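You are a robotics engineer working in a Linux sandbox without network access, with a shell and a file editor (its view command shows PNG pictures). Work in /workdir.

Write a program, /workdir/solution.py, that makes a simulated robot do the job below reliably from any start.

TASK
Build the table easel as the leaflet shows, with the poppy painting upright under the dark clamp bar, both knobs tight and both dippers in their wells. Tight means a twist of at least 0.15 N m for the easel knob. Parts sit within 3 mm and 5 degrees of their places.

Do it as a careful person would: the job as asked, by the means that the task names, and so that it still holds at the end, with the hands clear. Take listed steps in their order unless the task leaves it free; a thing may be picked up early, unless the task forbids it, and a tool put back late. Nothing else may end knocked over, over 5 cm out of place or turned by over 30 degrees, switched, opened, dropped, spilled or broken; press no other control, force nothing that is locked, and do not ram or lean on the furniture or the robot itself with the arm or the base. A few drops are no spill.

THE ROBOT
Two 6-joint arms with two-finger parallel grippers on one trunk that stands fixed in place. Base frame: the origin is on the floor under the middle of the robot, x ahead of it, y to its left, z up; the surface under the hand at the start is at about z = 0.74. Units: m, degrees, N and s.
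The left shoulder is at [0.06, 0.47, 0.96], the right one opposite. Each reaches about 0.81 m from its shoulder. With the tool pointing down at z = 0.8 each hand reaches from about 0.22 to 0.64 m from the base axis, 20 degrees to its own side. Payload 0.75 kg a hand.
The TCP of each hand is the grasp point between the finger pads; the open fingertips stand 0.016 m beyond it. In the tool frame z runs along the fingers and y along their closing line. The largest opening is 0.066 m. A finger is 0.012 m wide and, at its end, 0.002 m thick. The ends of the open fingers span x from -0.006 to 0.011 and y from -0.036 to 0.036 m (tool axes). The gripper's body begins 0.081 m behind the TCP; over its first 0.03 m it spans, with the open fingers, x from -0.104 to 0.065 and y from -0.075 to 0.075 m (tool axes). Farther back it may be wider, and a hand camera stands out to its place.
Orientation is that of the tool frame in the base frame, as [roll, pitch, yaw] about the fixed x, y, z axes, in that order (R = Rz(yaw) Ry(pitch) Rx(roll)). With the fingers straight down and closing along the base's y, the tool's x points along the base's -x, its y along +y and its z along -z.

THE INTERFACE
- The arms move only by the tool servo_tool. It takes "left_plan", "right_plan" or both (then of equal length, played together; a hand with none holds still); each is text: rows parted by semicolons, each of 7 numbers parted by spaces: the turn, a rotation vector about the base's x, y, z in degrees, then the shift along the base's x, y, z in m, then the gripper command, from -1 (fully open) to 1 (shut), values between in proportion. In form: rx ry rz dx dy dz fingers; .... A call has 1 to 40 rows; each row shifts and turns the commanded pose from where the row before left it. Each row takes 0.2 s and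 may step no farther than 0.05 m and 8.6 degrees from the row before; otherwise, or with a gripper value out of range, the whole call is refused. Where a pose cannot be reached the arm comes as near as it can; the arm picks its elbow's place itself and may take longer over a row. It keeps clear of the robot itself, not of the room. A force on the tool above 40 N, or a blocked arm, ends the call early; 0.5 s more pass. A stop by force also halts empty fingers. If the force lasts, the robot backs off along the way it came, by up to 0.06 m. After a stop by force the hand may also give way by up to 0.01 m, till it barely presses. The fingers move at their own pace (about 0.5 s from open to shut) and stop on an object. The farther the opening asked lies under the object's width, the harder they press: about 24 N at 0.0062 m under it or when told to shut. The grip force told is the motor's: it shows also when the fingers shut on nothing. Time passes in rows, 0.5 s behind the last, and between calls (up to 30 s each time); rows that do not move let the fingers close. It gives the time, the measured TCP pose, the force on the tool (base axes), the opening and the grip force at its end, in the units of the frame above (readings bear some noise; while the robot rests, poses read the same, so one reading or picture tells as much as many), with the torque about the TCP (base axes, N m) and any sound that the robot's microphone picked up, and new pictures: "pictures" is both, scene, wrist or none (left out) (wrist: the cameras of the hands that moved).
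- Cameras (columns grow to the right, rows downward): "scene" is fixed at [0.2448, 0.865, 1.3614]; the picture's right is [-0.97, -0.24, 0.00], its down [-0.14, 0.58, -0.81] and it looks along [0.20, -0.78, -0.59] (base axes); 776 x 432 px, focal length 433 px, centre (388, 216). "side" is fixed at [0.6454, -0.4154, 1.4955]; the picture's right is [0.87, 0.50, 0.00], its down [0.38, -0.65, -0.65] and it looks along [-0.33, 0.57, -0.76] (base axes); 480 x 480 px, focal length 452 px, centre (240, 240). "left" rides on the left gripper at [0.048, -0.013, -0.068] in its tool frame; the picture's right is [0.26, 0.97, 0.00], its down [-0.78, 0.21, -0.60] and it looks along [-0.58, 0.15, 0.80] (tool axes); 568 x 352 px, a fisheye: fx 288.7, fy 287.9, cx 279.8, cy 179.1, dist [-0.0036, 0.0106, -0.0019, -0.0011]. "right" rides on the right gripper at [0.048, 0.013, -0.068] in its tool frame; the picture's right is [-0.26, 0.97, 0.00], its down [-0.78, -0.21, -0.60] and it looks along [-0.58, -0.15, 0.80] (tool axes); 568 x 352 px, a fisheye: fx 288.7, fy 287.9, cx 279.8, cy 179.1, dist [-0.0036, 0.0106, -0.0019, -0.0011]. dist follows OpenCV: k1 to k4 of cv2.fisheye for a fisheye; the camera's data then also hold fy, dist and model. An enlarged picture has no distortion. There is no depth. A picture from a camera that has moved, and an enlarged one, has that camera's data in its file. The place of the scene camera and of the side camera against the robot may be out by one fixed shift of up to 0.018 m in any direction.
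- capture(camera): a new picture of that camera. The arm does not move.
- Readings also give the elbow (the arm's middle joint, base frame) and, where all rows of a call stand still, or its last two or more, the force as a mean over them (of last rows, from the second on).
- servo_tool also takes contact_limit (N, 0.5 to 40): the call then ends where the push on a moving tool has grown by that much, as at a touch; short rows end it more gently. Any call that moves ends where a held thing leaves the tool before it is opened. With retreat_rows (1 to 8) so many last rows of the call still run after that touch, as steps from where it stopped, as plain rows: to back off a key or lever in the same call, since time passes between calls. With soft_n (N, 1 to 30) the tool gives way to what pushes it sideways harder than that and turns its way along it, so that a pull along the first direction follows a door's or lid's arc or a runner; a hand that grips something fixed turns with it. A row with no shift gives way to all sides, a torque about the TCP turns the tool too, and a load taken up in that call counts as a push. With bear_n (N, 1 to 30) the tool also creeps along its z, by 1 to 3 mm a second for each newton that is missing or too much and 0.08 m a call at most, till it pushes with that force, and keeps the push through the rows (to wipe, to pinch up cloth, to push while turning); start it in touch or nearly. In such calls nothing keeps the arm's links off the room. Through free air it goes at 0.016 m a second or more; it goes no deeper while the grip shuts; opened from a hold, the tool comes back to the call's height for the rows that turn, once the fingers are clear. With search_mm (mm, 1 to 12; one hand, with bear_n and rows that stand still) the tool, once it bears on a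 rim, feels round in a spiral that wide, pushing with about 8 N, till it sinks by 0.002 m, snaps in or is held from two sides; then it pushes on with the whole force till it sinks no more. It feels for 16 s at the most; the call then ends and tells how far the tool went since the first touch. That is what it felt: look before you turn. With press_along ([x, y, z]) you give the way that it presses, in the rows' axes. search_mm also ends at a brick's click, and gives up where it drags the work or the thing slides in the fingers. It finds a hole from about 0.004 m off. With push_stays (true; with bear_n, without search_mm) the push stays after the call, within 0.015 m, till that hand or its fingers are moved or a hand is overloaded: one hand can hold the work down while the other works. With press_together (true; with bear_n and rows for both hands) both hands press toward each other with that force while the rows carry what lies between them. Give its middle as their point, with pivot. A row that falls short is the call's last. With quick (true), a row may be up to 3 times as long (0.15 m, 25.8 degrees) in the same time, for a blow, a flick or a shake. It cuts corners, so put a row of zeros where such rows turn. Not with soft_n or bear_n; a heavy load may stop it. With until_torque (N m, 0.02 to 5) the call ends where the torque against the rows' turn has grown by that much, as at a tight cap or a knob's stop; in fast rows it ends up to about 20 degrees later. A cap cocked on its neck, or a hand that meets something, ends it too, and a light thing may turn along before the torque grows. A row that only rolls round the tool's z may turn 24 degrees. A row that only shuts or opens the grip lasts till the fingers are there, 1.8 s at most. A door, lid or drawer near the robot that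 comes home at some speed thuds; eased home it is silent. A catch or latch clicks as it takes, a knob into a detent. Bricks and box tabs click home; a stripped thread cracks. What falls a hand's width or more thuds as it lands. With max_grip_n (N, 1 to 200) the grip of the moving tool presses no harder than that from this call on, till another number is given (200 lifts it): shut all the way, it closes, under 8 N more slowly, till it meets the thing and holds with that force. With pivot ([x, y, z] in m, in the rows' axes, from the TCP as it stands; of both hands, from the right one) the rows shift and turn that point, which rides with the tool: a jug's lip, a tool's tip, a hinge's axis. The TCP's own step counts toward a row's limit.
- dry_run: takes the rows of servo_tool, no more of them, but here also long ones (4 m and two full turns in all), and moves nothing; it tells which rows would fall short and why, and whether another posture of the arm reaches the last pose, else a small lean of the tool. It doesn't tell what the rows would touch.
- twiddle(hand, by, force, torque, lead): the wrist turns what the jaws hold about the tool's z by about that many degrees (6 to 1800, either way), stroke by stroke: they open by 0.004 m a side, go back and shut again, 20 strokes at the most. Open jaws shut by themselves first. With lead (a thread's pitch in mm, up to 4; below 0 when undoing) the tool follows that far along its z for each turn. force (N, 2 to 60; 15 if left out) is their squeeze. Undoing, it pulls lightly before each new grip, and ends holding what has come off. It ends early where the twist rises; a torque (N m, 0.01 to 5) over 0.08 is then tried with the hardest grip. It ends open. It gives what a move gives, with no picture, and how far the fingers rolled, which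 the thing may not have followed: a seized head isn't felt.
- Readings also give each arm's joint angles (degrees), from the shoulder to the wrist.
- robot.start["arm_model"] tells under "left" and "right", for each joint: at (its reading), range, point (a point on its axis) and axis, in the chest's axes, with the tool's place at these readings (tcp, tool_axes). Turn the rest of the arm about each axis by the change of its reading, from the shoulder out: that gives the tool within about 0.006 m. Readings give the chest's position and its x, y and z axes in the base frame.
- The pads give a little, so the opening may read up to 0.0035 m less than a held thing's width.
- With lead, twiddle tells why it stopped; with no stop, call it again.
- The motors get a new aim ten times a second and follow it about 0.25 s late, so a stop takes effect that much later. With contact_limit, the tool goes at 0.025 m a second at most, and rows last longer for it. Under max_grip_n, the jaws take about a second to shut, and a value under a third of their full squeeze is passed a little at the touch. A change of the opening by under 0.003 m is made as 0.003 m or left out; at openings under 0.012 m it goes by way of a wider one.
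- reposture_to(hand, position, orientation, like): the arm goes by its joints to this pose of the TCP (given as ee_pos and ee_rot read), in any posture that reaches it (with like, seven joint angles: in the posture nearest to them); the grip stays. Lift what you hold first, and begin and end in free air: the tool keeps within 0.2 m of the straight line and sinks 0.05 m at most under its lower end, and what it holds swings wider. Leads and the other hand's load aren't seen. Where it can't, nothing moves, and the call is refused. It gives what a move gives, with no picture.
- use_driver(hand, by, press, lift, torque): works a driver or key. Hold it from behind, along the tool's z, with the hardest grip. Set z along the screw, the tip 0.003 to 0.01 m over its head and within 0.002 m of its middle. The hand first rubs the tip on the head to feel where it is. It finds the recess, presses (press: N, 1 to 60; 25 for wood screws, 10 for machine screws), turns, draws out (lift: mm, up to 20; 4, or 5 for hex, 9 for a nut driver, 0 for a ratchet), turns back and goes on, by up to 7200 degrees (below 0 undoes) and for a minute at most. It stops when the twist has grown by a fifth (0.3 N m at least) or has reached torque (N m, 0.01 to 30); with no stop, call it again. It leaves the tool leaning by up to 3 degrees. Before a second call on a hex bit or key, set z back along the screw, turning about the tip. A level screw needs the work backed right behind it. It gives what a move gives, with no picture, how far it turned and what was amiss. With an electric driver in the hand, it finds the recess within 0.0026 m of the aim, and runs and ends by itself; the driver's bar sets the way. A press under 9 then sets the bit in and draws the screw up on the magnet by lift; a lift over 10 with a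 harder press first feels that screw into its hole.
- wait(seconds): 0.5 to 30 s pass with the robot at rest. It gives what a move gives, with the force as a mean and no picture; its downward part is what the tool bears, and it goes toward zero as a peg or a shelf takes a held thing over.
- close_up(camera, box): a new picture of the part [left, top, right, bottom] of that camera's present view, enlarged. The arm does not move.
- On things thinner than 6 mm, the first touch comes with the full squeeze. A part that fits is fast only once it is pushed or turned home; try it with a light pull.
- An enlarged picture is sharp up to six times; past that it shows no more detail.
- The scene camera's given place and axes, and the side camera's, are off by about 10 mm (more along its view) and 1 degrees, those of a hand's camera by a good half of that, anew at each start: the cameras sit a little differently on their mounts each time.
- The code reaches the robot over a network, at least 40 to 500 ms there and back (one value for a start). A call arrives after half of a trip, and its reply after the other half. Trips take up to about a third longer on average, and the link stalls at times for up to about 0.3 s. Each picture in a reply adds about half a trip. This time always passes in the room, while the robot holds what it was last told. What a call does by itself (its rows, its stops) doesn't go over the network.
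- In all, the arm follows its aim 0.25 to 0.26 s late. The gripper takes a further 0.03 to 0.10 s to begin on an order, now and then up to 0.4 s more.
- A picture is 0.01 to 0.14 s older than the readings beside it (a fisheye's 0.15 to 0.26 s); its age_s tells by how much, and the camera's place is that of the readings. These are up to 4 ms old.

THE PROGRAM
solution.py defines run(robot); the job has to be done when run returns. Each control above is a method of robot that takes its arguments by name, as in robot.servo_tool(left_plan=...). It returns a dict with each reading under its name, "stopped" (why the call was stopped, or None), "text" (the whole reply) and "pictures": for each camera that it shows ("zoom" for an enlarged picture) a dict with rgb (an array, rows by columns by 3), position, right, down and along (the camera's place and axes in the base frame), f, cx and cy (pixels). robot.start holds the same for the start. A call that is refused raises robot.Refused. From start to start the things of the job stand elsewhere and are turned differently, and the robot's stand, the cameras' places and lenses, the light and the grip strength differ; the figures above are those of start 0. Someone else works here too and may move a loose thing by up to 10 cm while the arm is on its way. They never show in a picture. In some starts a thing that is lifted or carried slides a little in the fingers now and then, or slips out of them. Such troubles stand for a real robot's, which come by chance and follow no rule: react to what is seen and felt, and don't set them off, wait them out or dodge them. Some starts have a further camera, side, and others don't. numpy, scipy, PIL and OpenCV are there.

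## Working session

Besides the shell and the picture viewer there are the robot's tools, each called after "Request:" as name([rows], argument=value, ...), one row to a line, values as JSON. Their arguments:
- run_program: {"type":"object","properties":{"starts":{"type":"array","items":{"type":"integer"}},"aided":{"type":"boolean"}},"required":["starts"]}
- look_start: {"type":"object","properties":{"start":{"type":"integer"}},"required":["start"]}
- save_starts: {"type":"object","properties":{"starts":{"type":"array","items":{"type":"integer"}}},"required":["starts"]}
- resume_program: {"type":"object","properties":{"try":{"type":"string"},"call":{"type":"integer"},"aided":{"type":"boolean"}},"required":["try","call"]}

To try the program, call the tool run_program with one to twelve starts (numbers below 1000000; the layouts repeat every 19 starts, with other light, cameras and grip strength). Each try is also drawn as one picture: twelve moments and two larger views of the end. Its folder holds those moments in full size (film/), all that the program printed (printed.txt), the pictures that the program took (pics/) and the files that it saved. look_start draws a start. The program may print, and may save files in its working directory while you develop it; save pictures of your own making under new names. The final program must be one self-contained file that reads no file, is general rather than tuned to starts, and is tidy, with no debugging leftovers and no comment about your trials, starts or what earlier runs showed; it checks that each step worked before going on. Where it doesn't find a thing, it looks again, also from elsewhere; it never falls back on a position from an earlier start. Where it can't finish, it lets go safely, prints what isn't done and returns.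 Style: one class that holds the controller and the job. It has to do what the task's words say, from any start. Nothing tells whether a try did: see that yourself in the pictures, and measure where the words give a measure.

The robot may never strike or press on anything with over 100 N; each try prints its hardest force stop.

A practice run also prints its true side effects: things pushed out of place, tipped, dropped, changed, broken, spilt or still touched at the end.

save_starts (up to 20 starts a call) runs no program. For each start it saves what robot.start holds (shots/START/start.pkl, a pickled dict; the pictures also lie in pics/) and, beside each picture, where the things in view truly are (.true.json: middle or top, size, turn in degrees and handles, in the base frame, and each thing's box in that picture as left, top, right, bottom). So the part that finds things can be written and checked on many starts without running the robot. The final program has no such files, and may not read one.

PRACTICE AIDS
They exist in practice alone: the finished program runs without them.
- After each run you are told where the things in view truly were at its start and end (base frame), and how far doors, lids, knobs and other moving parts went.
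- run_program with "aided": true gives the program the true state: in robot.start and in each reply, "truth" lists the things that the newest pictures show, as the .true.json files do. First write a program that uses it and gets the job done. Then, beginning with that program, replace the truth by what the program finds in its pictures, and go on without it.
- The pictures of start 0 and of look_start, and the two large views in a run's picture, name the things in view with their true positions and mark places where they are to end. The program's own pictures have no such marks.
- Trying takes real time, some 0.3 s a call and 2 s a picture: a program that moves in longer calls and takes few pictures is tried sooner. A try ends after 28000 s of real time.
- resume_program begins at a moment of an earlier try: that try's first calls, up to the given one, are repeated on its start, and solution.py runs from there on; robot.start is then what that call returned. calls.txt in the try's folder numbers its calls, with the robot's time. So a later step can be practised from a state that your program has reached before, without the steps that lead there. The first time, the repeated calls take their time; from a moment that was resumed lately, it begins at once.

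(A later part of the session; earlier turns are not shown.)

```bash
cd /workdir; cat src/90_job.py src/65_planning.py
```

```text
    # ------------------------------------------------------------ the steps

    def tidy(self, name):
        """Stands a small part that lies askew, or where the easel is to be built, upright on a board."""
        part = PARTS[self.frames[name].kind]
        room = self.room_for('left', self.runs(part.poses), part.widths + GAP, FLOOR)
        puts = dict.fromkeys(HANDS, self.merit(1, room) - part.costs)
        require(name not in self.lost, f'the {name} was not found')
        for _ in range(3):
            if self.frames[name].parent == 'table':
                T = inverse(self.bench()) @ self.place(name)
                stray = T[2, 2] < .97 or T[2, 3] < BOARD_TOP / 2 and abs(T[0, 3]) < 150
                plan = stray and self.plan_detour(self.ways_to_take([name], puts)[1], self.plan_relay, 0, puts)
                if not plan:
                    return
                self.pick_up(plan)
            hand = self.frames[name].parent
            relay = self.plan_relay(hand, name, self.relative(hand, name), self.arms[hand].width, puts)
            require(relay, f'there is no place to stand the {name}')
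            self.set_down(hand, relay.place)

    def sites(self):
        """Poses for the base between the boards, as near to the robot as the table allows."""
        front = np.concatenate([self.solids(board) for board in BOARDS])[..., 0].min()
        ahead, aside, yaw = grid([-28, -5, 20, 45, 70], np.arange(-48, 49, 12), np.arange(0, 360, 15))
        sites = shift(0, self.bench()[1, 3] + aside, self.place('table')[2, 3]) @ turn(Z, yaw)
        sites = shift(front + ahead - carried(sites, MODELS['base'].solids)[..., 0].min((1, 2))) @ sites
        return sites[self.vacant(sites)]

    def vacant(self, sites):
        return clearance(carried(sites @ shift(z=12), MODELS['base'].solids), self.scenery(['base'])) > 9

    def order(self):
        """The seats in the leaflet's order. Of a pair, the one farther from the hand that is likely to come is first."""
        for kind, seats in SEATS.items():
            away = (self.place('base') @ seats)[:, :3, 3] - SHOULDER['right' if kind == 'dipper' else 'left'][:3, 3]
            yield from ((kind, seats[index]) for index in np.argsort(-np.linalg.norm(away, axis=1)))

    def rehearse(self, site, to_beat):
        """Plans the whole build with the base at a site, on a copy of the belief and with room to spare, and gives its merit."""
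        real, total = (self.frames, self.covariance, self.keep_out), 0.
        self.frames, self.covariance = {name: Record(**vars(frame)) for name, frame in real[0].items()}, real[1].copy()
        self.keep_out = np.r_[self.keep_out, FURNITURE[:1] + [6, 0, 16]]
        self.add('base', 'table', inverse(self.place('table')) @ site, NUDGED)
        for kind, seat in self.order():
            names = self.named(kind, ['table'])
            plan = self.plan_fetch(names, site @ seat)
            name, total = (plan.name, total + plan.merit - 3) if plan else (names[0], total - 20)
            self.seat_part(name, seat)
            if kind == 'knob':
                strokes = self.plan_strokes(name, site @ seat)
                total += min(strokes.merit + .5, 0) if strokes else -20
            if total < to_beat:
                break
        self.frames, self.covariance, self.keep_out = real
        return total

    def plan_carrying(self, site, start=None):
        """How the base is best taken up to be stood at a site, or None."""
        part, fixed = PARTS['base'], self.scenery(['base'])
        merits = np.array([self.rate_taking(hand, 'base', place=start)[0, 0] - part.costs
                           + self.rate(hand, self.runs(site @ part.poses, LIFT * Z), part.widths + GAP, fixed) for hand in HANDS])
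        k, g = np.unravel_index(np.argmax(merits), merits.shape)
        if merits[k, g] > -np.inf and self.vacant(site[None])[0]:
            return Record(name='base', hand=HANDS[k], skew=0, grip=part.poses[g], width=part.widths[g], merit=merits[k, g])

    def choose_site(self):
        """Where the arms can work on the easel best. More sites are tried while none allows every step."""
        sites, tried = self.sites(), []
        best, chosen = self.rehearse(self.place('base'), -60) + 1, self.place('base')
        for spacing, site in product((20, 5), sites[np.argsort(-self.rate_sites(sites))]):
            wanted = 14 if best > -18 else 600 / spacing
            if len(tried) < wanted and all(np.linalg.norm(step_between(site, other)) > spacing for other in tried):
                carrying = self.plan_carrying(site)
                if carrying:
                    tried.append(site)
                    merit = self.rehearse(site, best) + (carrying.merit - 3) / 3
                    best, chosen = (merit, site) if merit > best else (best, chosen)
        return chosen

    def next_stop(self):
        """The site or, where the arm would have to stretch, a place on the way from which the grip can be changed."""
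        best, chosen = self.plan_carrying(self.site).merit + .4, self.site
        for stop in self.random.permutation(self.sites())[:80 * (best < 2.4)]:
            legs = self.plan_carrying(stop), self.plan_carrying(self.site, stop)
            merit = min(leg.merit if leg else 0 for leg in legs)
            best, chosen = (merit, stop) if merit > best else (best, chosen)
        return chosen

    def place_base(self):
        """Stands the base at the best site."""
        def arrived():
            return np.all(np.abs(untwist(inverse(self.site) @ self.place('base'))) < [4, 4, 5, 15, 15, 8])

        require(not self.lost, f'not found: {", ".join(self.lost)}')
        if not self.named('base', HANDS):
            if self.site is None or not arrived() and not self.plan_carrying(self.site):
                self.site = self.choose_site()
            if arrived():
                return
            self.stop = self.next_stop()
            self.pick_up(self.plan_carrying(self.stop))
        self.set_down(self.frames['base'].parent, self.stop)
        if self.stop is not self.site:
            self.place_base()
        require(arrived(), 'the base does not stand at its site')

    def fit(self, kind, seat):
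        """Puts a part into one of its seats, going on from wherever an earlier attempt has left it."""
        name = next((name for name in self.named(kind, ['base', 'mast']) if np.linalg.norm(self.error_at(name, seat)[3:5]) < 30), None)
        if name is None:
            hand, name = self.bring(kind, seat)
            self.insert(hand, name, seat)
        if kind == 'knob':
            self.tighten(name, seat)
        if not self.check_seated(name, seat):
            if kind != 'knob':
                self.refit(name, seat)
            require(False, f'the {name} did not sit right')

    def clear(self, hand):
        """Lays down whatever the hand still holds, as flat as the grip allows, and parks the hand."""
        arm = self.arms[hand]
        if arm.load:
            lying = turn(X, 90) if arm.load == 'painting' else LOOKS[self.frames[arm.load].kind].rests[0]
            for slant in (0, 15, 30, 45, 60):
                tilts = turn(X, slant) @ turn(Z, AROUND) @ lying
                places, eases = self.plan_standing(hand, arm.load, self.relative(hand, arm.load), arm.width, tilts, 2000)
                if len(places):
                    break
            require(len(places), f'there is no free place for the {arm.load}')
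            self.set_down(hand, places[np.argmax(eases)])
        require(self.park(hand), f'the {hand} arm found no clear way back')

    def persist(self, step, *arguments, attempts=8):
        """Tries a step till it works, and looks the table over after each setback."""
        for attempt in range(attempts):
            try:
                if attempt and step not in (self.survey, self.clear):
                    self.review()
                step(*arguments)
                return True
            except (RuntimeError, ValueError, LookupError, self.robot.Refused) as setback:
                print('Setback:', setback)
        return False

    def steps(self):
        yield 'finding the parts', self.survey, ()
        for name in SOUGHT[-4:]:
            yield f'clearing the {name} away', self.tidy, (name,)
        yield 'standing the base', self.place_base, ()
        for kind, seat in list(self.order()):
            yield f'fitting the {kind}', self.fit, (kind, seat)

    def build(self):
        undone = next((what for what, step, arguments in self.steps() if not self.persist(step, *arguments)), None)
        for hand in HANDS:
            self.persist(self.clear, hand, attempts=3)
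        print(f'Not done: {undone}, and the steps after it.' if undone else 'The easel is built.')


def run(robot):
    EaselBuilder(robot).build()
    # ------------------------------------------------------------ planning grips

    def scenery(self, but=()):
        """Everything but the arms, their loads and the named things."""
        return self.obstacles([*but, *(name for hand in HANDS for name in self.own_frames(hand))])

    def reach_for(self, hand, tools):
        """How easily the arm makes each run of tool poses (first axis): at most 1, and 0 if it can't."""
        q, margin = self.postures(hand, tools)
        return np.sqrt(np.clip(np.minimum(margin.min(0), 70 - np.abs(np.diff(q, axis=0)).max((0, -1))) / 40, 0, 1))

    def room_for(self, hand, tools, openings, fixed, wanted=True):
        """How freely the open gripper passes through each run of tool poses: at most 1, and 0 if it can't."""
        room, openings = np.zeros(tools.shape[1:-2]), np.minimum(openings, FULL_OPENING)
        for opening in np.unique(openings):
            chosen = np.broadcast_to(wanted & (openings == opening), room.shape).copy()
            room[chosen] = 1
            for run in tools:
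                if chosen.any():
                    gaps = clearance(carried(run[chosen], self.hand_solids(hand, opening)), fixed, 7.)
                    room[chosen] = np.clip((gaps - 1.5) / 5.5, 0, room[chosen])
                    chosen &= room > 0
        return room

    @staticmethod
    def runs(tools, *lifts):
        """The poses that the tool passes as it comes to each of these, and as it moves on by each lift."""
        return np.array([tools @ shift(z=-BACK_OFF), tools @ shift(z=-BACK_OFF / 2), tools, *(shift(*lift) @ tools for lift in lifts)])

    def seat_runs(self, kind, seat, grips):
        part = PARTS[kind]
        return self.runs(seat @ part.twins[:, None] @ grips, *np.outer([.25, .6, 1], (part.entry + HOVER) * seat[:3, 2]))

    @staticmethod
    def merit(reach, room):
        return np.where((reach > 0) & (room > 0), reach + room / 2, -np.inf)

    def rate(self, hand, tools, openings, fixed):
        """The merit of each run of tool poses: at most 1.5, and minus infinity if it can't be made."""
        reach = self.reach_for(hand, tools)
        room = self.room_for(hand, tools, openings, fixed, reach > 0)
        if room.any():
            forearms = self.arm_solids(hand, self.postures(hand, tools[::2, room > 0])[0])[:, :, -1].swapaxes(0, 1)
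            room[room > 0] *= ramp(clearance(forearms, fixed), 10, 30)
        return self.merit(reach, room)

    def rate_taking(self, hand, name, gone=(), place=None):
        """The merit of each skew, twin and grip for taking a thing up. Ways that were tried before count less."""
        kind, place = self.frames[name].kind, self.place(name) if place is None else place
        part, fixed = PARTS[kind], np.r_[self.scenery([name, *gone]), carried(place, MODELS[kind].solids)]
        tools = place @ part.twins[:, None] @ part.poses
        worn = sum(.6 * np.exp(-np.linalg.norm(tails(tools) - tail, axis=-1) / 50) for tail in self.tried[name, hand])
        merits = np.full((len(SKEWS),) + tools.shape[:2], -np.inf)
        for merit, skew in zip(merits, SKEWS):
            able = part.skews >= abs(skew)
            if able.any():
                runs = self.runs(tools[:, able] @ skewed(skew), LIFT * Z)
                merit[:, able] = self.rate(hand, runs, part.widths[able] + GAP + abs(skew) / 3, fixed) - abs(skew) / 40
        return merits - worn

    def strokes(self, hand, name, seat, grips):
        """How far the hand can turn a knob on its stud clockwise, starting from each twin with each grip."""
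        part = PARTS['knob']
        tools = seat @ part.twins[:, None] @ grips
        q = self.postures(hand, tools)[0]
        usable = self.rate(hand, np.array([tools, shift(*THREAD_RISE * seat[:3, 2]) @ tools]), part.widths[0] + GAP, self.scenery([name])) > .9
        linked = usable & np.roll(usable, 1, 0) & (np.abs(q - np.roll(q, 1, 0)).max(-1) < 45)
        return AROUND[1] * np.cumprod([np.roll(linked, k, 0) for k in range(14)], 0).sum(0)

    def plan_strokes(self, name, seat):
        """The hand, the grip and the angles with which a knob is best screwed down."""
        part, plans = PARTS['knob'], []
        for hand in HANDS:
            strokes = self.strokes(hand, name, seat, part.poses)
            middles = (AROUND[:, None] - strokes // 2) // AROUND[1] % len(AROUND)
            entries = self.rate(hand, self.runs(seat @ part.twins[:, None] @ part.poses), part.widths + GAP, self.scenery([name]))
            merit = np.take_along_axis(entries, middles, 0) / 3 - 2 * part.costs - 150 / np.maximum(strokes, 1)
            twin, grip = np.unravel_index(np.argmax(merit), merit.shape)
            plans.append(Record(hand=hand, grip=part.twins[twin] @ part.poses[grip], stroke=strokes[twin, grip], merit=merit[twin, grip],
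                                middle=-((AROUND[twin] - AROUND[middles[twin, grip]]) % 360)))
        best = max(plans, key=lambda plan: plan.merit)
        return best if best.merit > -9 else None

    def rate_seating(self, hand, name, seat, grips, widths):
        """The merit of each twin and grip for bringing a thing down into a seat, given in the world."""
        kind = self.frames[name].kind
        seat = seat @ THREAD_START if kind == 'knob' else seat
        merit = self.rate(hand, self.seat_runs(kind, seat, grips), widths + GAP, self.scenery([name]))
        if kind == 'knob':
            strokes = self.strokes(hand, name, seat, grips)
            return np.where(strokes >= FIRST_STROKE, merit - 40 / np.maximum(strokes, 1), -np.inf)
        return merit

    def rate_grips(self, hand, name, seat):
        part = PARTS[self.frames[name].kind]
        return self.rate_seating(hand, name, seat, part.poses, part.widths).max(0) - part.costs

    def rate_sites(self, sites):
        """The merit of building the rest with the base at each of these poses."""
        built = np.r_[MODELS['base'].solids, FLOOR]
        total, gone = np.zeros(len(sites)), []
        for kind, seats in SEATS.items():
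            part, names, merits = PARTS[kind], self.named(kind, ['table']), []
            takes = [{hand: self.rate_taking(hand, name, gone).max((0, 1)) for hand in HANDS} for name in names]
            bodies = carried(seats, MODELS[kind].solids)
            for k, seat in enumerate(seats):
                tools, puts = self.seat_runs(kind, seat, part.poses), {}
                for hand in HANDS:
                    room = self.room_for(hand, tools, part.widths + GAP, np.concatenate([built, *np.delete(bodies, k, 0)]))
                    reach = np.zeros((len(sites),) + room.shape)
                    reach[:, room > 0] = [self.reach_for(hand, site @ tools[[0, 2, -1]][:, room > 0]) for site in sites]
                    puts[hand] = np.sort(self.merit(reach, room), 1)[:, -6 if kind == 'knob' else -1] - part.costs
                merits.append([np.max([np.maximum(np.minimum(puts[hand], take[hand] + .3), puts[hand] - HANDOVER_COST * (
                    1 if len(part.twins) < 6 and take[OTHER[hand]].max() > -np.inf else 2.5)).max(1) for hand in HANDS], 0) for take in takes])
            merits = np.maximum(merits, -10)
            total += np.maximum(np.trace(merits), np.trace(merits[::-1]))
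            built, gone = np.concatenate([built, *bodies]), gone + names
        return total

    def plan_handover(self, giver, name, grip, width, wanted):
        """Where the giver should hold out a thing and how the other hand should take it, best first.
        Wanted is the merit of each grip for what the taker has to do next."""
        taker, part, body = OTHER[giver], PARTS[self.frames[name].kind], MODELS[self.frames[name].kind].solids
        tools = self.runs(part.twins[:, None] @ part.poses)
        giving = np.concatenate([body, *carried(self.runs(grip), self.hand_solids(giver, min(width + GAP, FULL_OPENING)))])
        room = self.room_for(taker, tools, part.widths + GAP, giving, wanted > -np.inf)
        twins, grips = np.nonzero(room > .6)
        count, fixed = 1500, self.scenery([name])
        tilts = self.random.uniform(0, 45, count) * self.random.integers(0, 2, count)
        places = (shift(*self.random.uniform([230, -260, 850], [540, 260, 1150], (count, 3)).T) @ turn(Z, self.random.uniform(0, 360, count))
                  @ turn(X, tilts) @ turn(Z, self.random.uniform(0, 360, count)) @ shift(*-body.mean((0, 1))))
        usable = np.flatnonzero(self.reach_for(giver, self.runs(places @ grip)) > .6)
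        usable = usable[clearance(np.concatenate([carried(places[usable], giving), self.arm_solids(
            giver, self.postures(giver, places[usable] @ grip)[0])[:, 1:]], 1), fixed) > 25]
        if not len(usable) or not len(grips):
            return
        reach = self.reach_for(taker, places[usable, None] @ tools[::2, None, twins, grips])
        merit = np.where(reach > .6, reach / 2 + wanted[grips] - tilts[usable, None] / 90, -np.inf)
        for _ in range(40):
            m, g = np.unravel_index(np.argmax(merit), merit.shape)
            if merit[m, g] == -np.inf:
                return
            place, run = places[usable[m]], places[usable[m]] @ tools[:, twins[g], grips[g]]
            arms = self.arm_solids(taker, self.postures(taker, run)[0])[:, 1:], self.arm_solids(giver, self.postures(giver, place @ grip)[0])
            hands = carried(run, self.hand_solids(taker, FULL_OPENING)), carried(place, giving)
            if min(clearance(hands[0], np.r_[fixed, arms[1]]).min(), clearance(arms[0], np.r_[fixed, arms[1], hands[1]]).min()) > 20:
                yield Record(name=name, hand=taker, skew=0, grip=tools[2, twins[g], grips[g]], width=part.widths[grips[g]],
                             place=place, merit=merit[m, g])
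                merit[:, g] = -np.inf
            merit[m] = -np.inf

    def plan_passing(self, giver, name, grip, width, puts):
        """The next handover on the way to a grip that can seat the thing: to the other hand, or there and back."""
        taker, part = OTHER[giver], PARTS[self.frames[name].kind]
        plan = next(self.plan_handover(giver, name, grip, width, puts[taker]), None)
        if plan is None and puts[giver].max() > -np.inf:
            outward = np.linalg.norm(tails(part.poses) - tails(grip), axis=1) / 150 - part.costs
            for there in islice(self.plan_handover(giver, name, grip, width, outward), 6):
                back = next(self.plan_handover(taker, name, there.grip, there.width, puts[giver]), None)
                if back:
                    there.merit = back.merit - HANDOVER_COST
                    return there
        return plan

    def plan_standing(self, hand, name, grip, width, tilts, count=400):
        """Free poses in which the hand can leave a thing, and their merits. Best is a board, far from other parts."""
        body, fixed = MODELS[self.frames[name].kind], self.scenery([name])
        stances = tilts[self.random.integers(len(tilts), size=count)] @ shift(*-body.middle)
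        x, y, yaw = self.random.uniform([-1, -1, 0], [1, 1, 360], (count, 3)).T
        stances = shift(z=-carried(stances, body.solids)[..., 2].min((1, 2))) @ turn(Z, yaw) @ stances
        places = np.concatenate([self.place(board) @ shift(100 * x, 135 * y, BOARD_TOP) @ stances for board in BOARDS]
                                + [self.bench() @ shift(150 * x, 135 * y) @ stances])
        places = places[clearance(carried(shift(z=12) @ places, body.solids), fixed) > 9]
        eases = self.rate(hand, self.runs(shift(z=2.5) @ places @ grip, LIFT * Z), width + GAP, fixed)
        places, eases = places[eases > .3], eases[eases > .3]
        parts = np.concatenate([self.solids(other) for other in self.things() if other != name and other not in BOARDS])
        aside = np.abs(apply(inverse(self.bench()), places[:, :3, 3])[:, 0])
        return places, eases + clearance(carried(places, body.solids), parts, 50.) / 50 + ramp(aside, 140, 200) - 2

    def plan_relay(self, giver, name, grip, width, puts):
        """Where to stand a thing so that it can be taken anew with a grip that can seat it."""
        kind = self.frames[name].kind
        part, rests, relays = PARTS[kind], LOOKS[kind].rests[:None if kind == 'knob' else 1], []
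        places, eases = self.plan_standing(giver, name, grip, width, np.concatenate(rests[:, None] @ part.twins))
        if kind == 'painting' or not len(places):
            return None
        eases += places[:, 2, :3] @ rests[0, 2, :3] - 1
        places, eases = places[np.argsort(-eases)[:80]], -np.sort(-eases)[:80]
        tools = self.runs(places[:, None, None] @ part.twins[::len(part.twins) // 12 + 1, None] @ part.poses)[::2]
        hopes = eases + np.max([(self.merit(self.reach_for(hand, tools), 1) + puts[hand]).max((1, 2)) for hand in HANDS], 0)
        for k in np.argsort(-hopes)[:6]:
            again = max((self.rate_taking(hand, name, place=places[k]) + puts[hand]).max() for hand in HANDS)
            relays.append(Record(place=places[k], merit=again + eases[k] - 2))
        best = max(relays, key=lambda relay: relay.merit)
        return best if best.merit > -np.inf else None

    def ways_to_take(self, names, puts):
        """The best way to take one of the things straight to its goal, and some easy ways that are unlike each other."""
        part, ways, unlike = PARTS[self.frames[names[0]].kind], [], []
        for name, hand in product(names, HANDS):
            takes = self.rate_taking(hand, name) + self.random.uniform(0, .1, len(part.costs))
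            for g in np.flatnonzero(takes.max((0, 1)) > -np.inf):
                skew, twin = np.unravel_index(np.argmax(takes[..., g]), takes.shape[:2])
                ways.append(Record(name=name, hand=hand, skew=SKEWS[skew], grip=part.twins[twin] @ part.poses[g], width=part.widths[g],
                                   ease=takes[skew, twin, g] - part.costs[g] / 2, merit=takes[skew, twin, g] + puts[hand][g]))
        best = max(ways, key=lambda way: way.merit, default=None)
        while ways and len(unlike) < 8:
            gaps = [min([200] + [np.linalg.norm(tails(way.grip) - tails(other.grip)) for other in unlike]) for way in ways]
            unlike.append(ways.pop(np.argmax([way.ease + gap / 200 for way, gap in zip(ways, gaps)])))
        return best, unlike

    def plan_detour(self, ways, detour, cost, puts):
        """The best of some ways to take a thing, where its grip has to be changed on the way, or None."""
        plans = [(way, detour(way.hand, way.name, way.grip, way.width, puts)) for way in ways]
        return max((Record(**{**vars(way), 'merit': way.ease + plan.merit - .5 - cost}) for way, plan in plans if plan),
                   key=lambda way: way.merit, default=None)

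    def plan_fetch(self, names, seat):
        """Which of the things to take for a seat, with which hand and how."""
        puts = {hand: self.rate_grips(hand, names[0], seat) for hand in HANDS}
        best, ways = self.ways_to_take(names, puts)
        if best is None or max(merits.max() for merits in puts.values()) == -np.inf:
            return None
        for detour, cost, count in ((self.plan_passing, HANDOVER_COST, 8), (self.plan_relay, RELAY_COST, 4)):
            if best.merit < 3 - 2 * cost:
                best = max(best, self.plan_detour(ways[:count], detour, cost, puts) or best, key=lambda way: way.merit)
        return best if best.merit > -np.inf else None
```

```bash
cd /workdir; cat src/60_motion.py src/67_survey.py
```

```text
    # ------------------------------------------------------------ planning moves

    def postures(self, hand, tools):
        """The joint angles for tool poses in the world, and the margin (about millimetres) left to the arm's limits."""
        flanges = inverse(self.place(hand + ' shoulder')) @ tools @ self.relative(hand + ' flange', hand)
        q, slack = solve_arm(hand, flanges)
        return q, np.minimum(slack - 8, 3 * joint_room(q - self.arms[hand].offsets))

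    def tool_at(self, hand, q):
        return self.place(hand + ' shoulder') @ links(hand, q)[3] @ self.relative(hand, hand + ' flange')

    def own_frames(self, hand):
        return [name for name in self.frames if hand in self.lineage(name)]

    def hand_solids(self, hand, opening=None):
        """The gripper in the tool's frame: with the given opening and empty, or as it is and with its load."""
        arm = self.arms[hand]
        half = (arm.opening if opening is None else opening) / 2
        parts = [(np.eye(4), hand + ' palm'), (shift(y=half), 'finger+'), (shift(y=-half), 'finger-')]
        if arm.load and opening is None:
            parts.append((self.frames[arm.load].T, self.frames[arm.load].kind))
        return np.concatenate([carried(T, MODELS[kind].solids) for T, kind in parts])

    def obstacles(self, but):
        return np.concatenate([self.all_solids(but), self.keep_out])

    def room(self, hand, q, avoid=None):
        """The clearance of the arm and its load in each posture."""
        moving = np.concatenate([carried(self.tool_at(hand, q), self.hand_solids(hand)), self.arm_solids(hand, q)[:, 1:]], 1)
        fixed = self.obstacles(self.own_frames(hand))
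        return clearance(moving, fixed if avoid is None else np.concatenate([fixed, avoid]))

    def swept(self, hand, tools):
        """The room that the arm and its load take in these tool poses."""
        parts = carried(tools, self.hand_solids(hand)), self.arm_solids(hand, self.postures(hand, tools)[0])
        return np.concatenate(parts, 1).reshape(-1, 8, 3)

    def between(self, hand, start, goal, spacing):
        """Postures from one to the other, so close that no point of the hand moves much more than the spacing."""
        corners = apply(self.tool_at(hand, np.linspace(start, goal, 8)), 130 * np.r_[np.eye(3), -np.eye(3)])
        length = np.linalg.norm(np.diff(corners, axis=0), axis=2).sum(0).max()
        return np.linspace(start, goal, int(max(length / spacing, np.abs(goal - start).max() * 2 / spacing)) + 2)

    def route(self, hand, goal, margin, widening, tilt, direct):
        """Waypoints to the goal that keep a margin to everything; at the ends it may be less, but it has to widen
        from there. A load leans by no more than the tilt beyond what it does at the ends."""
        ends = np.array([self.joints(hand), goal])
        end_room, end_tools = self.room(hand, ends), self.tool_at(hand, ends)
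        load = self.arms[hand].load
        up = self.frames[load].T[:3, 2] if load else np.zeros(3)
        lowest = np.cos(min(np.arccos(np.clip(end_tools[:, 2, :3] @ up, -1, 1)).max() + tilt * DEG, np.pi))

        def allowed(q):
            tools = self.tool_at(hand, q)
            away = np.linalg.norm(tools[:, None, :3, 3] - end_tools[:, :3, 3], axis=2)
            need = np.minimum(margin, (end_room - 2 + widening * away).min(1))
            return (self.room(hand, q) >= need) & (tools[:, 2, :3] @ up >= lowest)

        def passable(start, end):
            q = self.between(hand, start, end, 14)
            return allowed(q[::4]).all() and allowed(q).all()

        if end_room[1] < -1:
            return None
        if direct and passable(*ends):
            return list(ends)
        share = np.clip(self.random.uniform(-.3, 1.3, (400, 1)), 0, 1)
        stray = self.random.normal([0, -.6, -.2, 0, 0, 0], 1, (400, 6)) * self.random.uniform(.3, 1.5, (400, 1))
        vias = ends[0] + share * (ends[1] - ends[0]) + stray * [14, 18, 14, 25, 18, 25]
        vias = vias[(joint_room(vias - self.arms[hand].offsets) > 0) & (vias[:, 2] > 36)]
        vias = vias[np.argsort(np.linalg.norm((vias[:, None] - ends) * [2, 2, 2, 1, 1, .7], axis=2).sum(1))]
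        exits, slack = self.postures(hand, np.concatenate([
            shift(z=rise) @ end_tools @ shift(z=-back) for rise, back in ((0, 50), (50, 0), (40, 40), (0, 110), (110, 0), (90, 90))]))
        vias, trees = np.r_[exits[slack > 0], vias], ([[ends[0]]], [[ends[1]]])
        for via in vias[allowed(vias)][:90]:
            reached = [next((path + [via] for path in tree[:1] + sorted(tree[1:], key=lambda p: np.abs(p[-1] - via).sum())[:2]
                             if passable(path[-1], via)), None) for tree in trees]
            if all(reached):
                return reached[0] + reached[1][-2::-1]
            for tree, path in zip(trees, reached):
                tree += [path] if path else []
        return None

    # ------------------------------------------------------------ moving

    def send(self, hand, aims, touching=False, gone=np.zeros(6)):
        """Plays joint aims as rows; gone is how far each joint goes since it last turned. In free air, whatever lag friction
        does not explain is taken as the aim's own error and so made good by the next move. Tells whether all rows ran."""
        arm, complete = self.arms[hand], True
        for start in range(0, len(aims), 40):
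            tools = links(hand, np.array([arm.aim, *aims[start:start + 40]]))[3]
            rows = [np.r_[step_between(a, b) / [1, 1, 1, 1000, 1000, 1000], 1 - 2 * arm.asked / FULL_OPENING]
                    for a, b in zip(tools, tools[1:])]
            plan = '; '.join(' '.join(f'{value:.6f}' for value in row) for row in rows)
            reply = self.note(self.robot.servo_tool(**{hand + '_plan': plan}))
            arm.aim = aims[start:start + 40][-1]
            complete = not reply['stopped'] and 'as far as the arm can' not in reply['text']
            if not complete:
                arm.aim = arm.read + np.mean(dead_band(hand, arm.read), 0)
            self.check_hold(hand)
            if not complete:
                break
        if not touching:
            sliding = np.where(complete & (np.abs(gone) > .6), np.copysign(np.inf, gone), 0)
            explained = arm.read + np.clip(arm.aim - arm.read + sliding, *dead_band(hand, arm.read))
            arm.aim, arm.made_good = explained, arm.made_good + arm.aim - explained
        return complete

    def follow(self, hand, path, touching=False):
        """Goes through the postures, one a row, with the aim of each joint ahead by its friction."""
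        arm, aims, gone = self.arms[hand], [], np.zeros(6)
        path = np.asarray(path) - arm.offsets
        lead = np.clip(arm.aim - arm.read, *dead_band(hand, arm.read))
        ahead = path[np.minimum(np.arange(len(path) - 1) + 3, len(path) - 1)]
        for here, there, change in zip(path, path[1:], ahead - path[:-1]):
            low, high = dead_band(hand, here)
            before, lead = lead, np.where(change > .05, high, np.where(change < -.05, low, lead))
            if not aims and np.abs(lead - before).max() > .4:
                aims.append(here + lead)
            aims.append(there + lead)
            gone = np.where((there - here) * gone < 0, 0, gone) + there - here
        while True:
            chain = np.array([arm.aim, *aims])
            tools = links(hand, chain)[3]
            steps = np.array([step_between(a, b) for a, b in zip(tools, tools[1:])])
            long = np.flatnonzero((np.linalg.norm(steps[:, :3], axis=1) > 8.4) | (np.linalg.norm(steps[:, 3:], axis=1) > 48))
            if not len(long):
                return self.send(hand, aims, touching, gone)
            aims = list(np.insert(aims, long, (chain[long] + chain[long + 1]) / 2, 0))

    def travel(self, hand, goal):
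        """Goes to a posture by a clear route, easing in and out of each leg. If stopped, it goes back and round."""
        for direct in (True, False):
            cares = ((25 if direct else 45, .35, 25), (20, .12, 25), (25, .2, 180), (10, .05, 180))
            waypoints = next(filter(None, (self.route(hand, goal, *care, direct) for care in cares)), None)
            if waypoints is None:
                return False
            path, stride = [waypoints[0]], {None: 18, 'base': 8}.get(self.arms[hand].load, 14)
            for start, end in zip(waypoints, waypoints[1:]):
                fine, k = self.between(hand, start, end, 2), 0
                while k < len(fine) - 1:
                    k = min(k + int(min(stride, 3 + min(k, len(fine) - k) / 2)), len(fine) - 1)
                    path.append(fine[k])
            if self.follow(hand, path + [goal]):
                return True
            reached = np.argmin(np.abs(np.array(path) - self.joints(hand)).max(1))
            self.follow(hand, [self.joints(hand), *path[:max(reached, 1)][:-6:-1]])
        return False

    def move_to(self, hand, tool):
        require(self.travel(hand, self.postures(hand, tool)[0]), f'the {hand} arm found no clear way')

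    def glide(self, hand, goal, pace=8., touching=False):
        """Moves the tool along a straight line, by so many millimetres a row."""
        start = self.place(hand)
        step = step_between(start, goal)
        rows = int(max(np.linalg.norm(step[3:]), 3 * np.linalg.norm(step[:3])) / pace) + 1
        path, margin = self.postures(hand, np.array([blend(start, goal, share) for share in np.linspace(0, 1, rows + 1)]))
        if margin[1:].min() < min(margin[0], -5) - 1 or np.abs(np.diff(path, axis=0)).max() > 45:
            return False
        return self.follow(hand, path, touching)

    def settle(self, hand, name, goal, tolerance, tries=9):
        """Brings the tool, or a thing that it holds, to within a tolerance for each turn and shift of the goal.
        If much lag has to be made good, something is in the way, and the arm stops pushing."""
        arm = self.arms[hand]
        arm.made_good = np.zeros(6)
        for _ in range(tries):
            if np.all(np.abs(untwist(inverse(goal) @ self.place(name))) <= tolerance):
                return True
            if not self.glide(hand, goal @ self.relative(hand, name), 5):
                break
            if np.linalg.norm((links(hand, arm.read + arm.made_good)[3] - links(hand, arm.read)[3])[:3, 3]) > 9:
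                arm.aim = arm.aim + arm.made_good
                self.glide(hand, self.place(hand), touching=True)
                break
        return np.all(np.abs(untwist(inverse(goal) @ self.place(name))) <= 2 * np.asarray(tolerance))

    def set_fingers(self, hand, opening):
        arm = self.arms[hand]
        arm.asked = min(opening, FULL_OPENING)
        self.send(hand, [arm.aim] * 2, touching=True)

    def park(self, hand, posture=PARKED):
        return np.abs(self.joints(hand) - posture).max() < 5 or self.travel(hand, posture)

    # ------------------------------------------------------------ surveying

    def free_hands(self):
        return [hand for hand in HANDS if not self.arms[hand].load]

    def stand_aside(self, hand):
        """Parks an empty hand, wide open, where its arm hides least of the table from the fixed cameras."""
        points = np.transpose(grid(np.arange(280, 700, 40), np.arange(-450, 560, 40), [TABLE_HEIGHT + 20]))
        eyes = [self.place(camera + ' camera') for camera in self.fixed_cameras]
        mounts = np.concatenate([carried(eye, np.array(bulk(-40, 40, -40, 40, -60, 20).solids)) for eye in eyes])

        def hiding(q):
            solids = self.swept(hand, self.tool_at(hand, q[None]))
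            return (sum(hidden(points, eye[:3, 3], solids).mean() for eye in eyes) + (clearance(solids[None], mounts)[0] < 20)
                    + np.abs(q - PARKED).sum() / 3000)

        postures = [np.r_[swing, fold, PARKED[3:]] for swing, fold in product((5, -25, -55), (PARKED[1:3], [-55, 115]))]
        if any(self.park(hand, q) for q in sorted(postures, key=hiding)[:3]):
            self.set_fingers(hand, FULL_OPENING)

    def find_base(self):
        """Finds the base in one view, of a fixed camera or else of a hand. Gives the middles of the areas round it."""
        middle = np.transpose(grid([380, 480, 580], [-100, 50, 200], [TABLE_HEIGHT]))
        for cameras in (self.fixed_cameras, HANDS[:1], HANDS[1:], HANDS[:1]):
            views = []
            for camera in cameras:
                if camera not in HANDS or self.go_look(camera, [middle], distance=(330, 420), pitch=(135, 178), eagerness=0):
                    self.retain(self.snap(camera), views)
            finds = sorted(((self.seek([view], 'base', 'base'), view) for view in views), key=lambda find: -find[0].score)
            for found, view in finds:
                self.enter('base', 'base', found)
                if found.score > .48 and self.register(view, ['base']):
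                    return self.place('base')[:3, 3] + [[-20, aside, 0] for aside in (270, 0, -270)]
                self.lost.add('base')
        require(False, 'the base was not found')

    def overlook(self):
        """The fixed cameras' views of each area, and the things that show in them but fit in none."""
        views, shown, fitting = [], set(), set()
        area = np.transpose(grid([-200, -70, 70, 200], [-170, 0, 170], [0, 60]))
        for camera, middle in product(self.fixed_cameras, self.areas):
            view = self.snap(camera, middle + area)
            if view and not any(all(view.picture[key] == other.picture[key] for key in ('f', 'cx', 'cy')) for other in views):
                self.retain(view, views)
                fitting.update(self.register(view, self.things()))
                shown.update(name for name in self.things() if len(self.outline_in(view, name).uv) > 20)
        return views, shown - fitting

    def look_over(self, hand, views, names):
        """Adds two views of a hand's side of the table and of the named things there. Gives the things that fit in them."""
        near = [name for name in names if name in SOUGHT[2:] and (self.place(name)[1, 3] > self.areas[1, 1]) == (hand == 'left')]
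        groups = [self.edge_points(hand + ' board'), self.edge_points('base')]
        groups += [np.concatenate([self.edge_points(name) for name in near])] * 2 if near else []
        sighted = set()
        for eagerness in (.5, -.3):
            if self.go_look(hand, groups, avoid=LOW_AIR, distance=(260, 380), pitch=(130, 178), eagerness=eagerness):
                self.retain(self.snap(hand), views)
                fitting = self.register(views[-1], self.things())
                if not fitting and self.register(views[-1], [name for name in self.things() if name not in names]):
                    fitting = [name for name in self.things() if (self.align(views[-1], name) or 0) >= FITS]
                sighted.update(fitting)
                if not fitting:
                    views.pop()
        self.park(hand)
        return sighted

    def search(self, views, names):
        """Seeks things in the views, and adds views of the hands till each is also made out from close by."""
        sighted = set()
        for attempt in range(5):
            sighted -= {name for name in names if self.relocate(views, name)}
            names = [name for name in names if name not in sighted]
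            for hand in self.free_hands() if names and attempt < 4 else ():
                sighted |= self.look_over(hand, views, names)
        self.lost.update(name for name in names if name in SOUGHT[2:])

    def bench(self):
        """The frame on the table between the boards: x along their row, y toward the back."""
        left, right = (self.place(board)[:3, 3] for board in BOARDS)
        return shift(*(left + right) / 2) @ turn(Z, heading(right - left))

    def calibrate(self, hand):
        """Measures where a hand's camera sits, by the fingers: first by their dark shape, then by their edges."""
        fingers, camera, fits = [hand + ' finger+', hand + ' finger-'], self.frames[hand + ' camera'], []
        for opening in (FULL_OPENING, 40, 20):
            self.set_fingers(hand, opening)
            view = self.snap(hand)
            for reach in () if fits else (8, 8, 5, 3, 1.5):
                moves = self.random.normal(size=(2000, 3)) * self.random.uniform(0, 1.5 * reach, (2000, 1))
                darkness = sum(contrast(view.tones, self.outline_in(view, name), moves, reach / 4) for name in fingers)
                self.add(view.frame, hand, shift(*-moves[np.argmax(darkness)]) @ camera.T, spread(.5, 2))
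                camera = self.frames[view.frame]
            fits += [self.align(view, name) or 0 for name in fingers]
        return np.median(fits) >= FITS

    def survey(self):
        """Measures the grippers in their own cameras and finds all things. The arms then keep out of the space
        behind and beside the boards, where the leaflet and other people's things are."""
        self.keep_out = np.r_[FURNITURE, LOW_AIR]
        for hand in HANDS:
            calibrated = self.calibrate(hand)
            self.stand_aside(hand)
            require(calibrated, f'the {hand} camera could not make out its fingers')
        self.areas = self.find_base()
        self.add('mast', 'base', np.eye(4), MAST_PLAY)
        self.search(self.overlook()[0], SOUGHT)
        behind = carried(self.bench() @ shift(0, 180) @ turn(X, -25), np.array(bulk(-600, 600, 0, 50, 0, 290).solids))
        beside = [carried(self.place(board) @ shift(-275 * side), np.array(bulk(-130, 130, 0, 290, 0, 63).solids))
                  for board, side in BOARDS.items()]
        self.keep_out = np.concatenate([FURNITURE, behind, *beside])

    def review(self):
        """Seeks anew whatever is lost or no longer shows where it was."""
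        for hand in self.free_hands():
            self.stand_aside(hand)
        for hand, arm in self.arms.items():
            if arm.load:
                arm.marks = None
                self.seek_load(hand)
        self.nudge_easel()
        views, missing = self.overlook()
        seats = {name: self.frames[name].T for name in self.lost if self.frames[name].parent != 'table'}
        self.search(views, [name for name in ('base', *SOUGHT)
                            if name in self.lost or name in missing and self.frames[name].parent == 'table'])
        for name in self.lost & set(seats):
            self.seat_part(name, seats[name])
```

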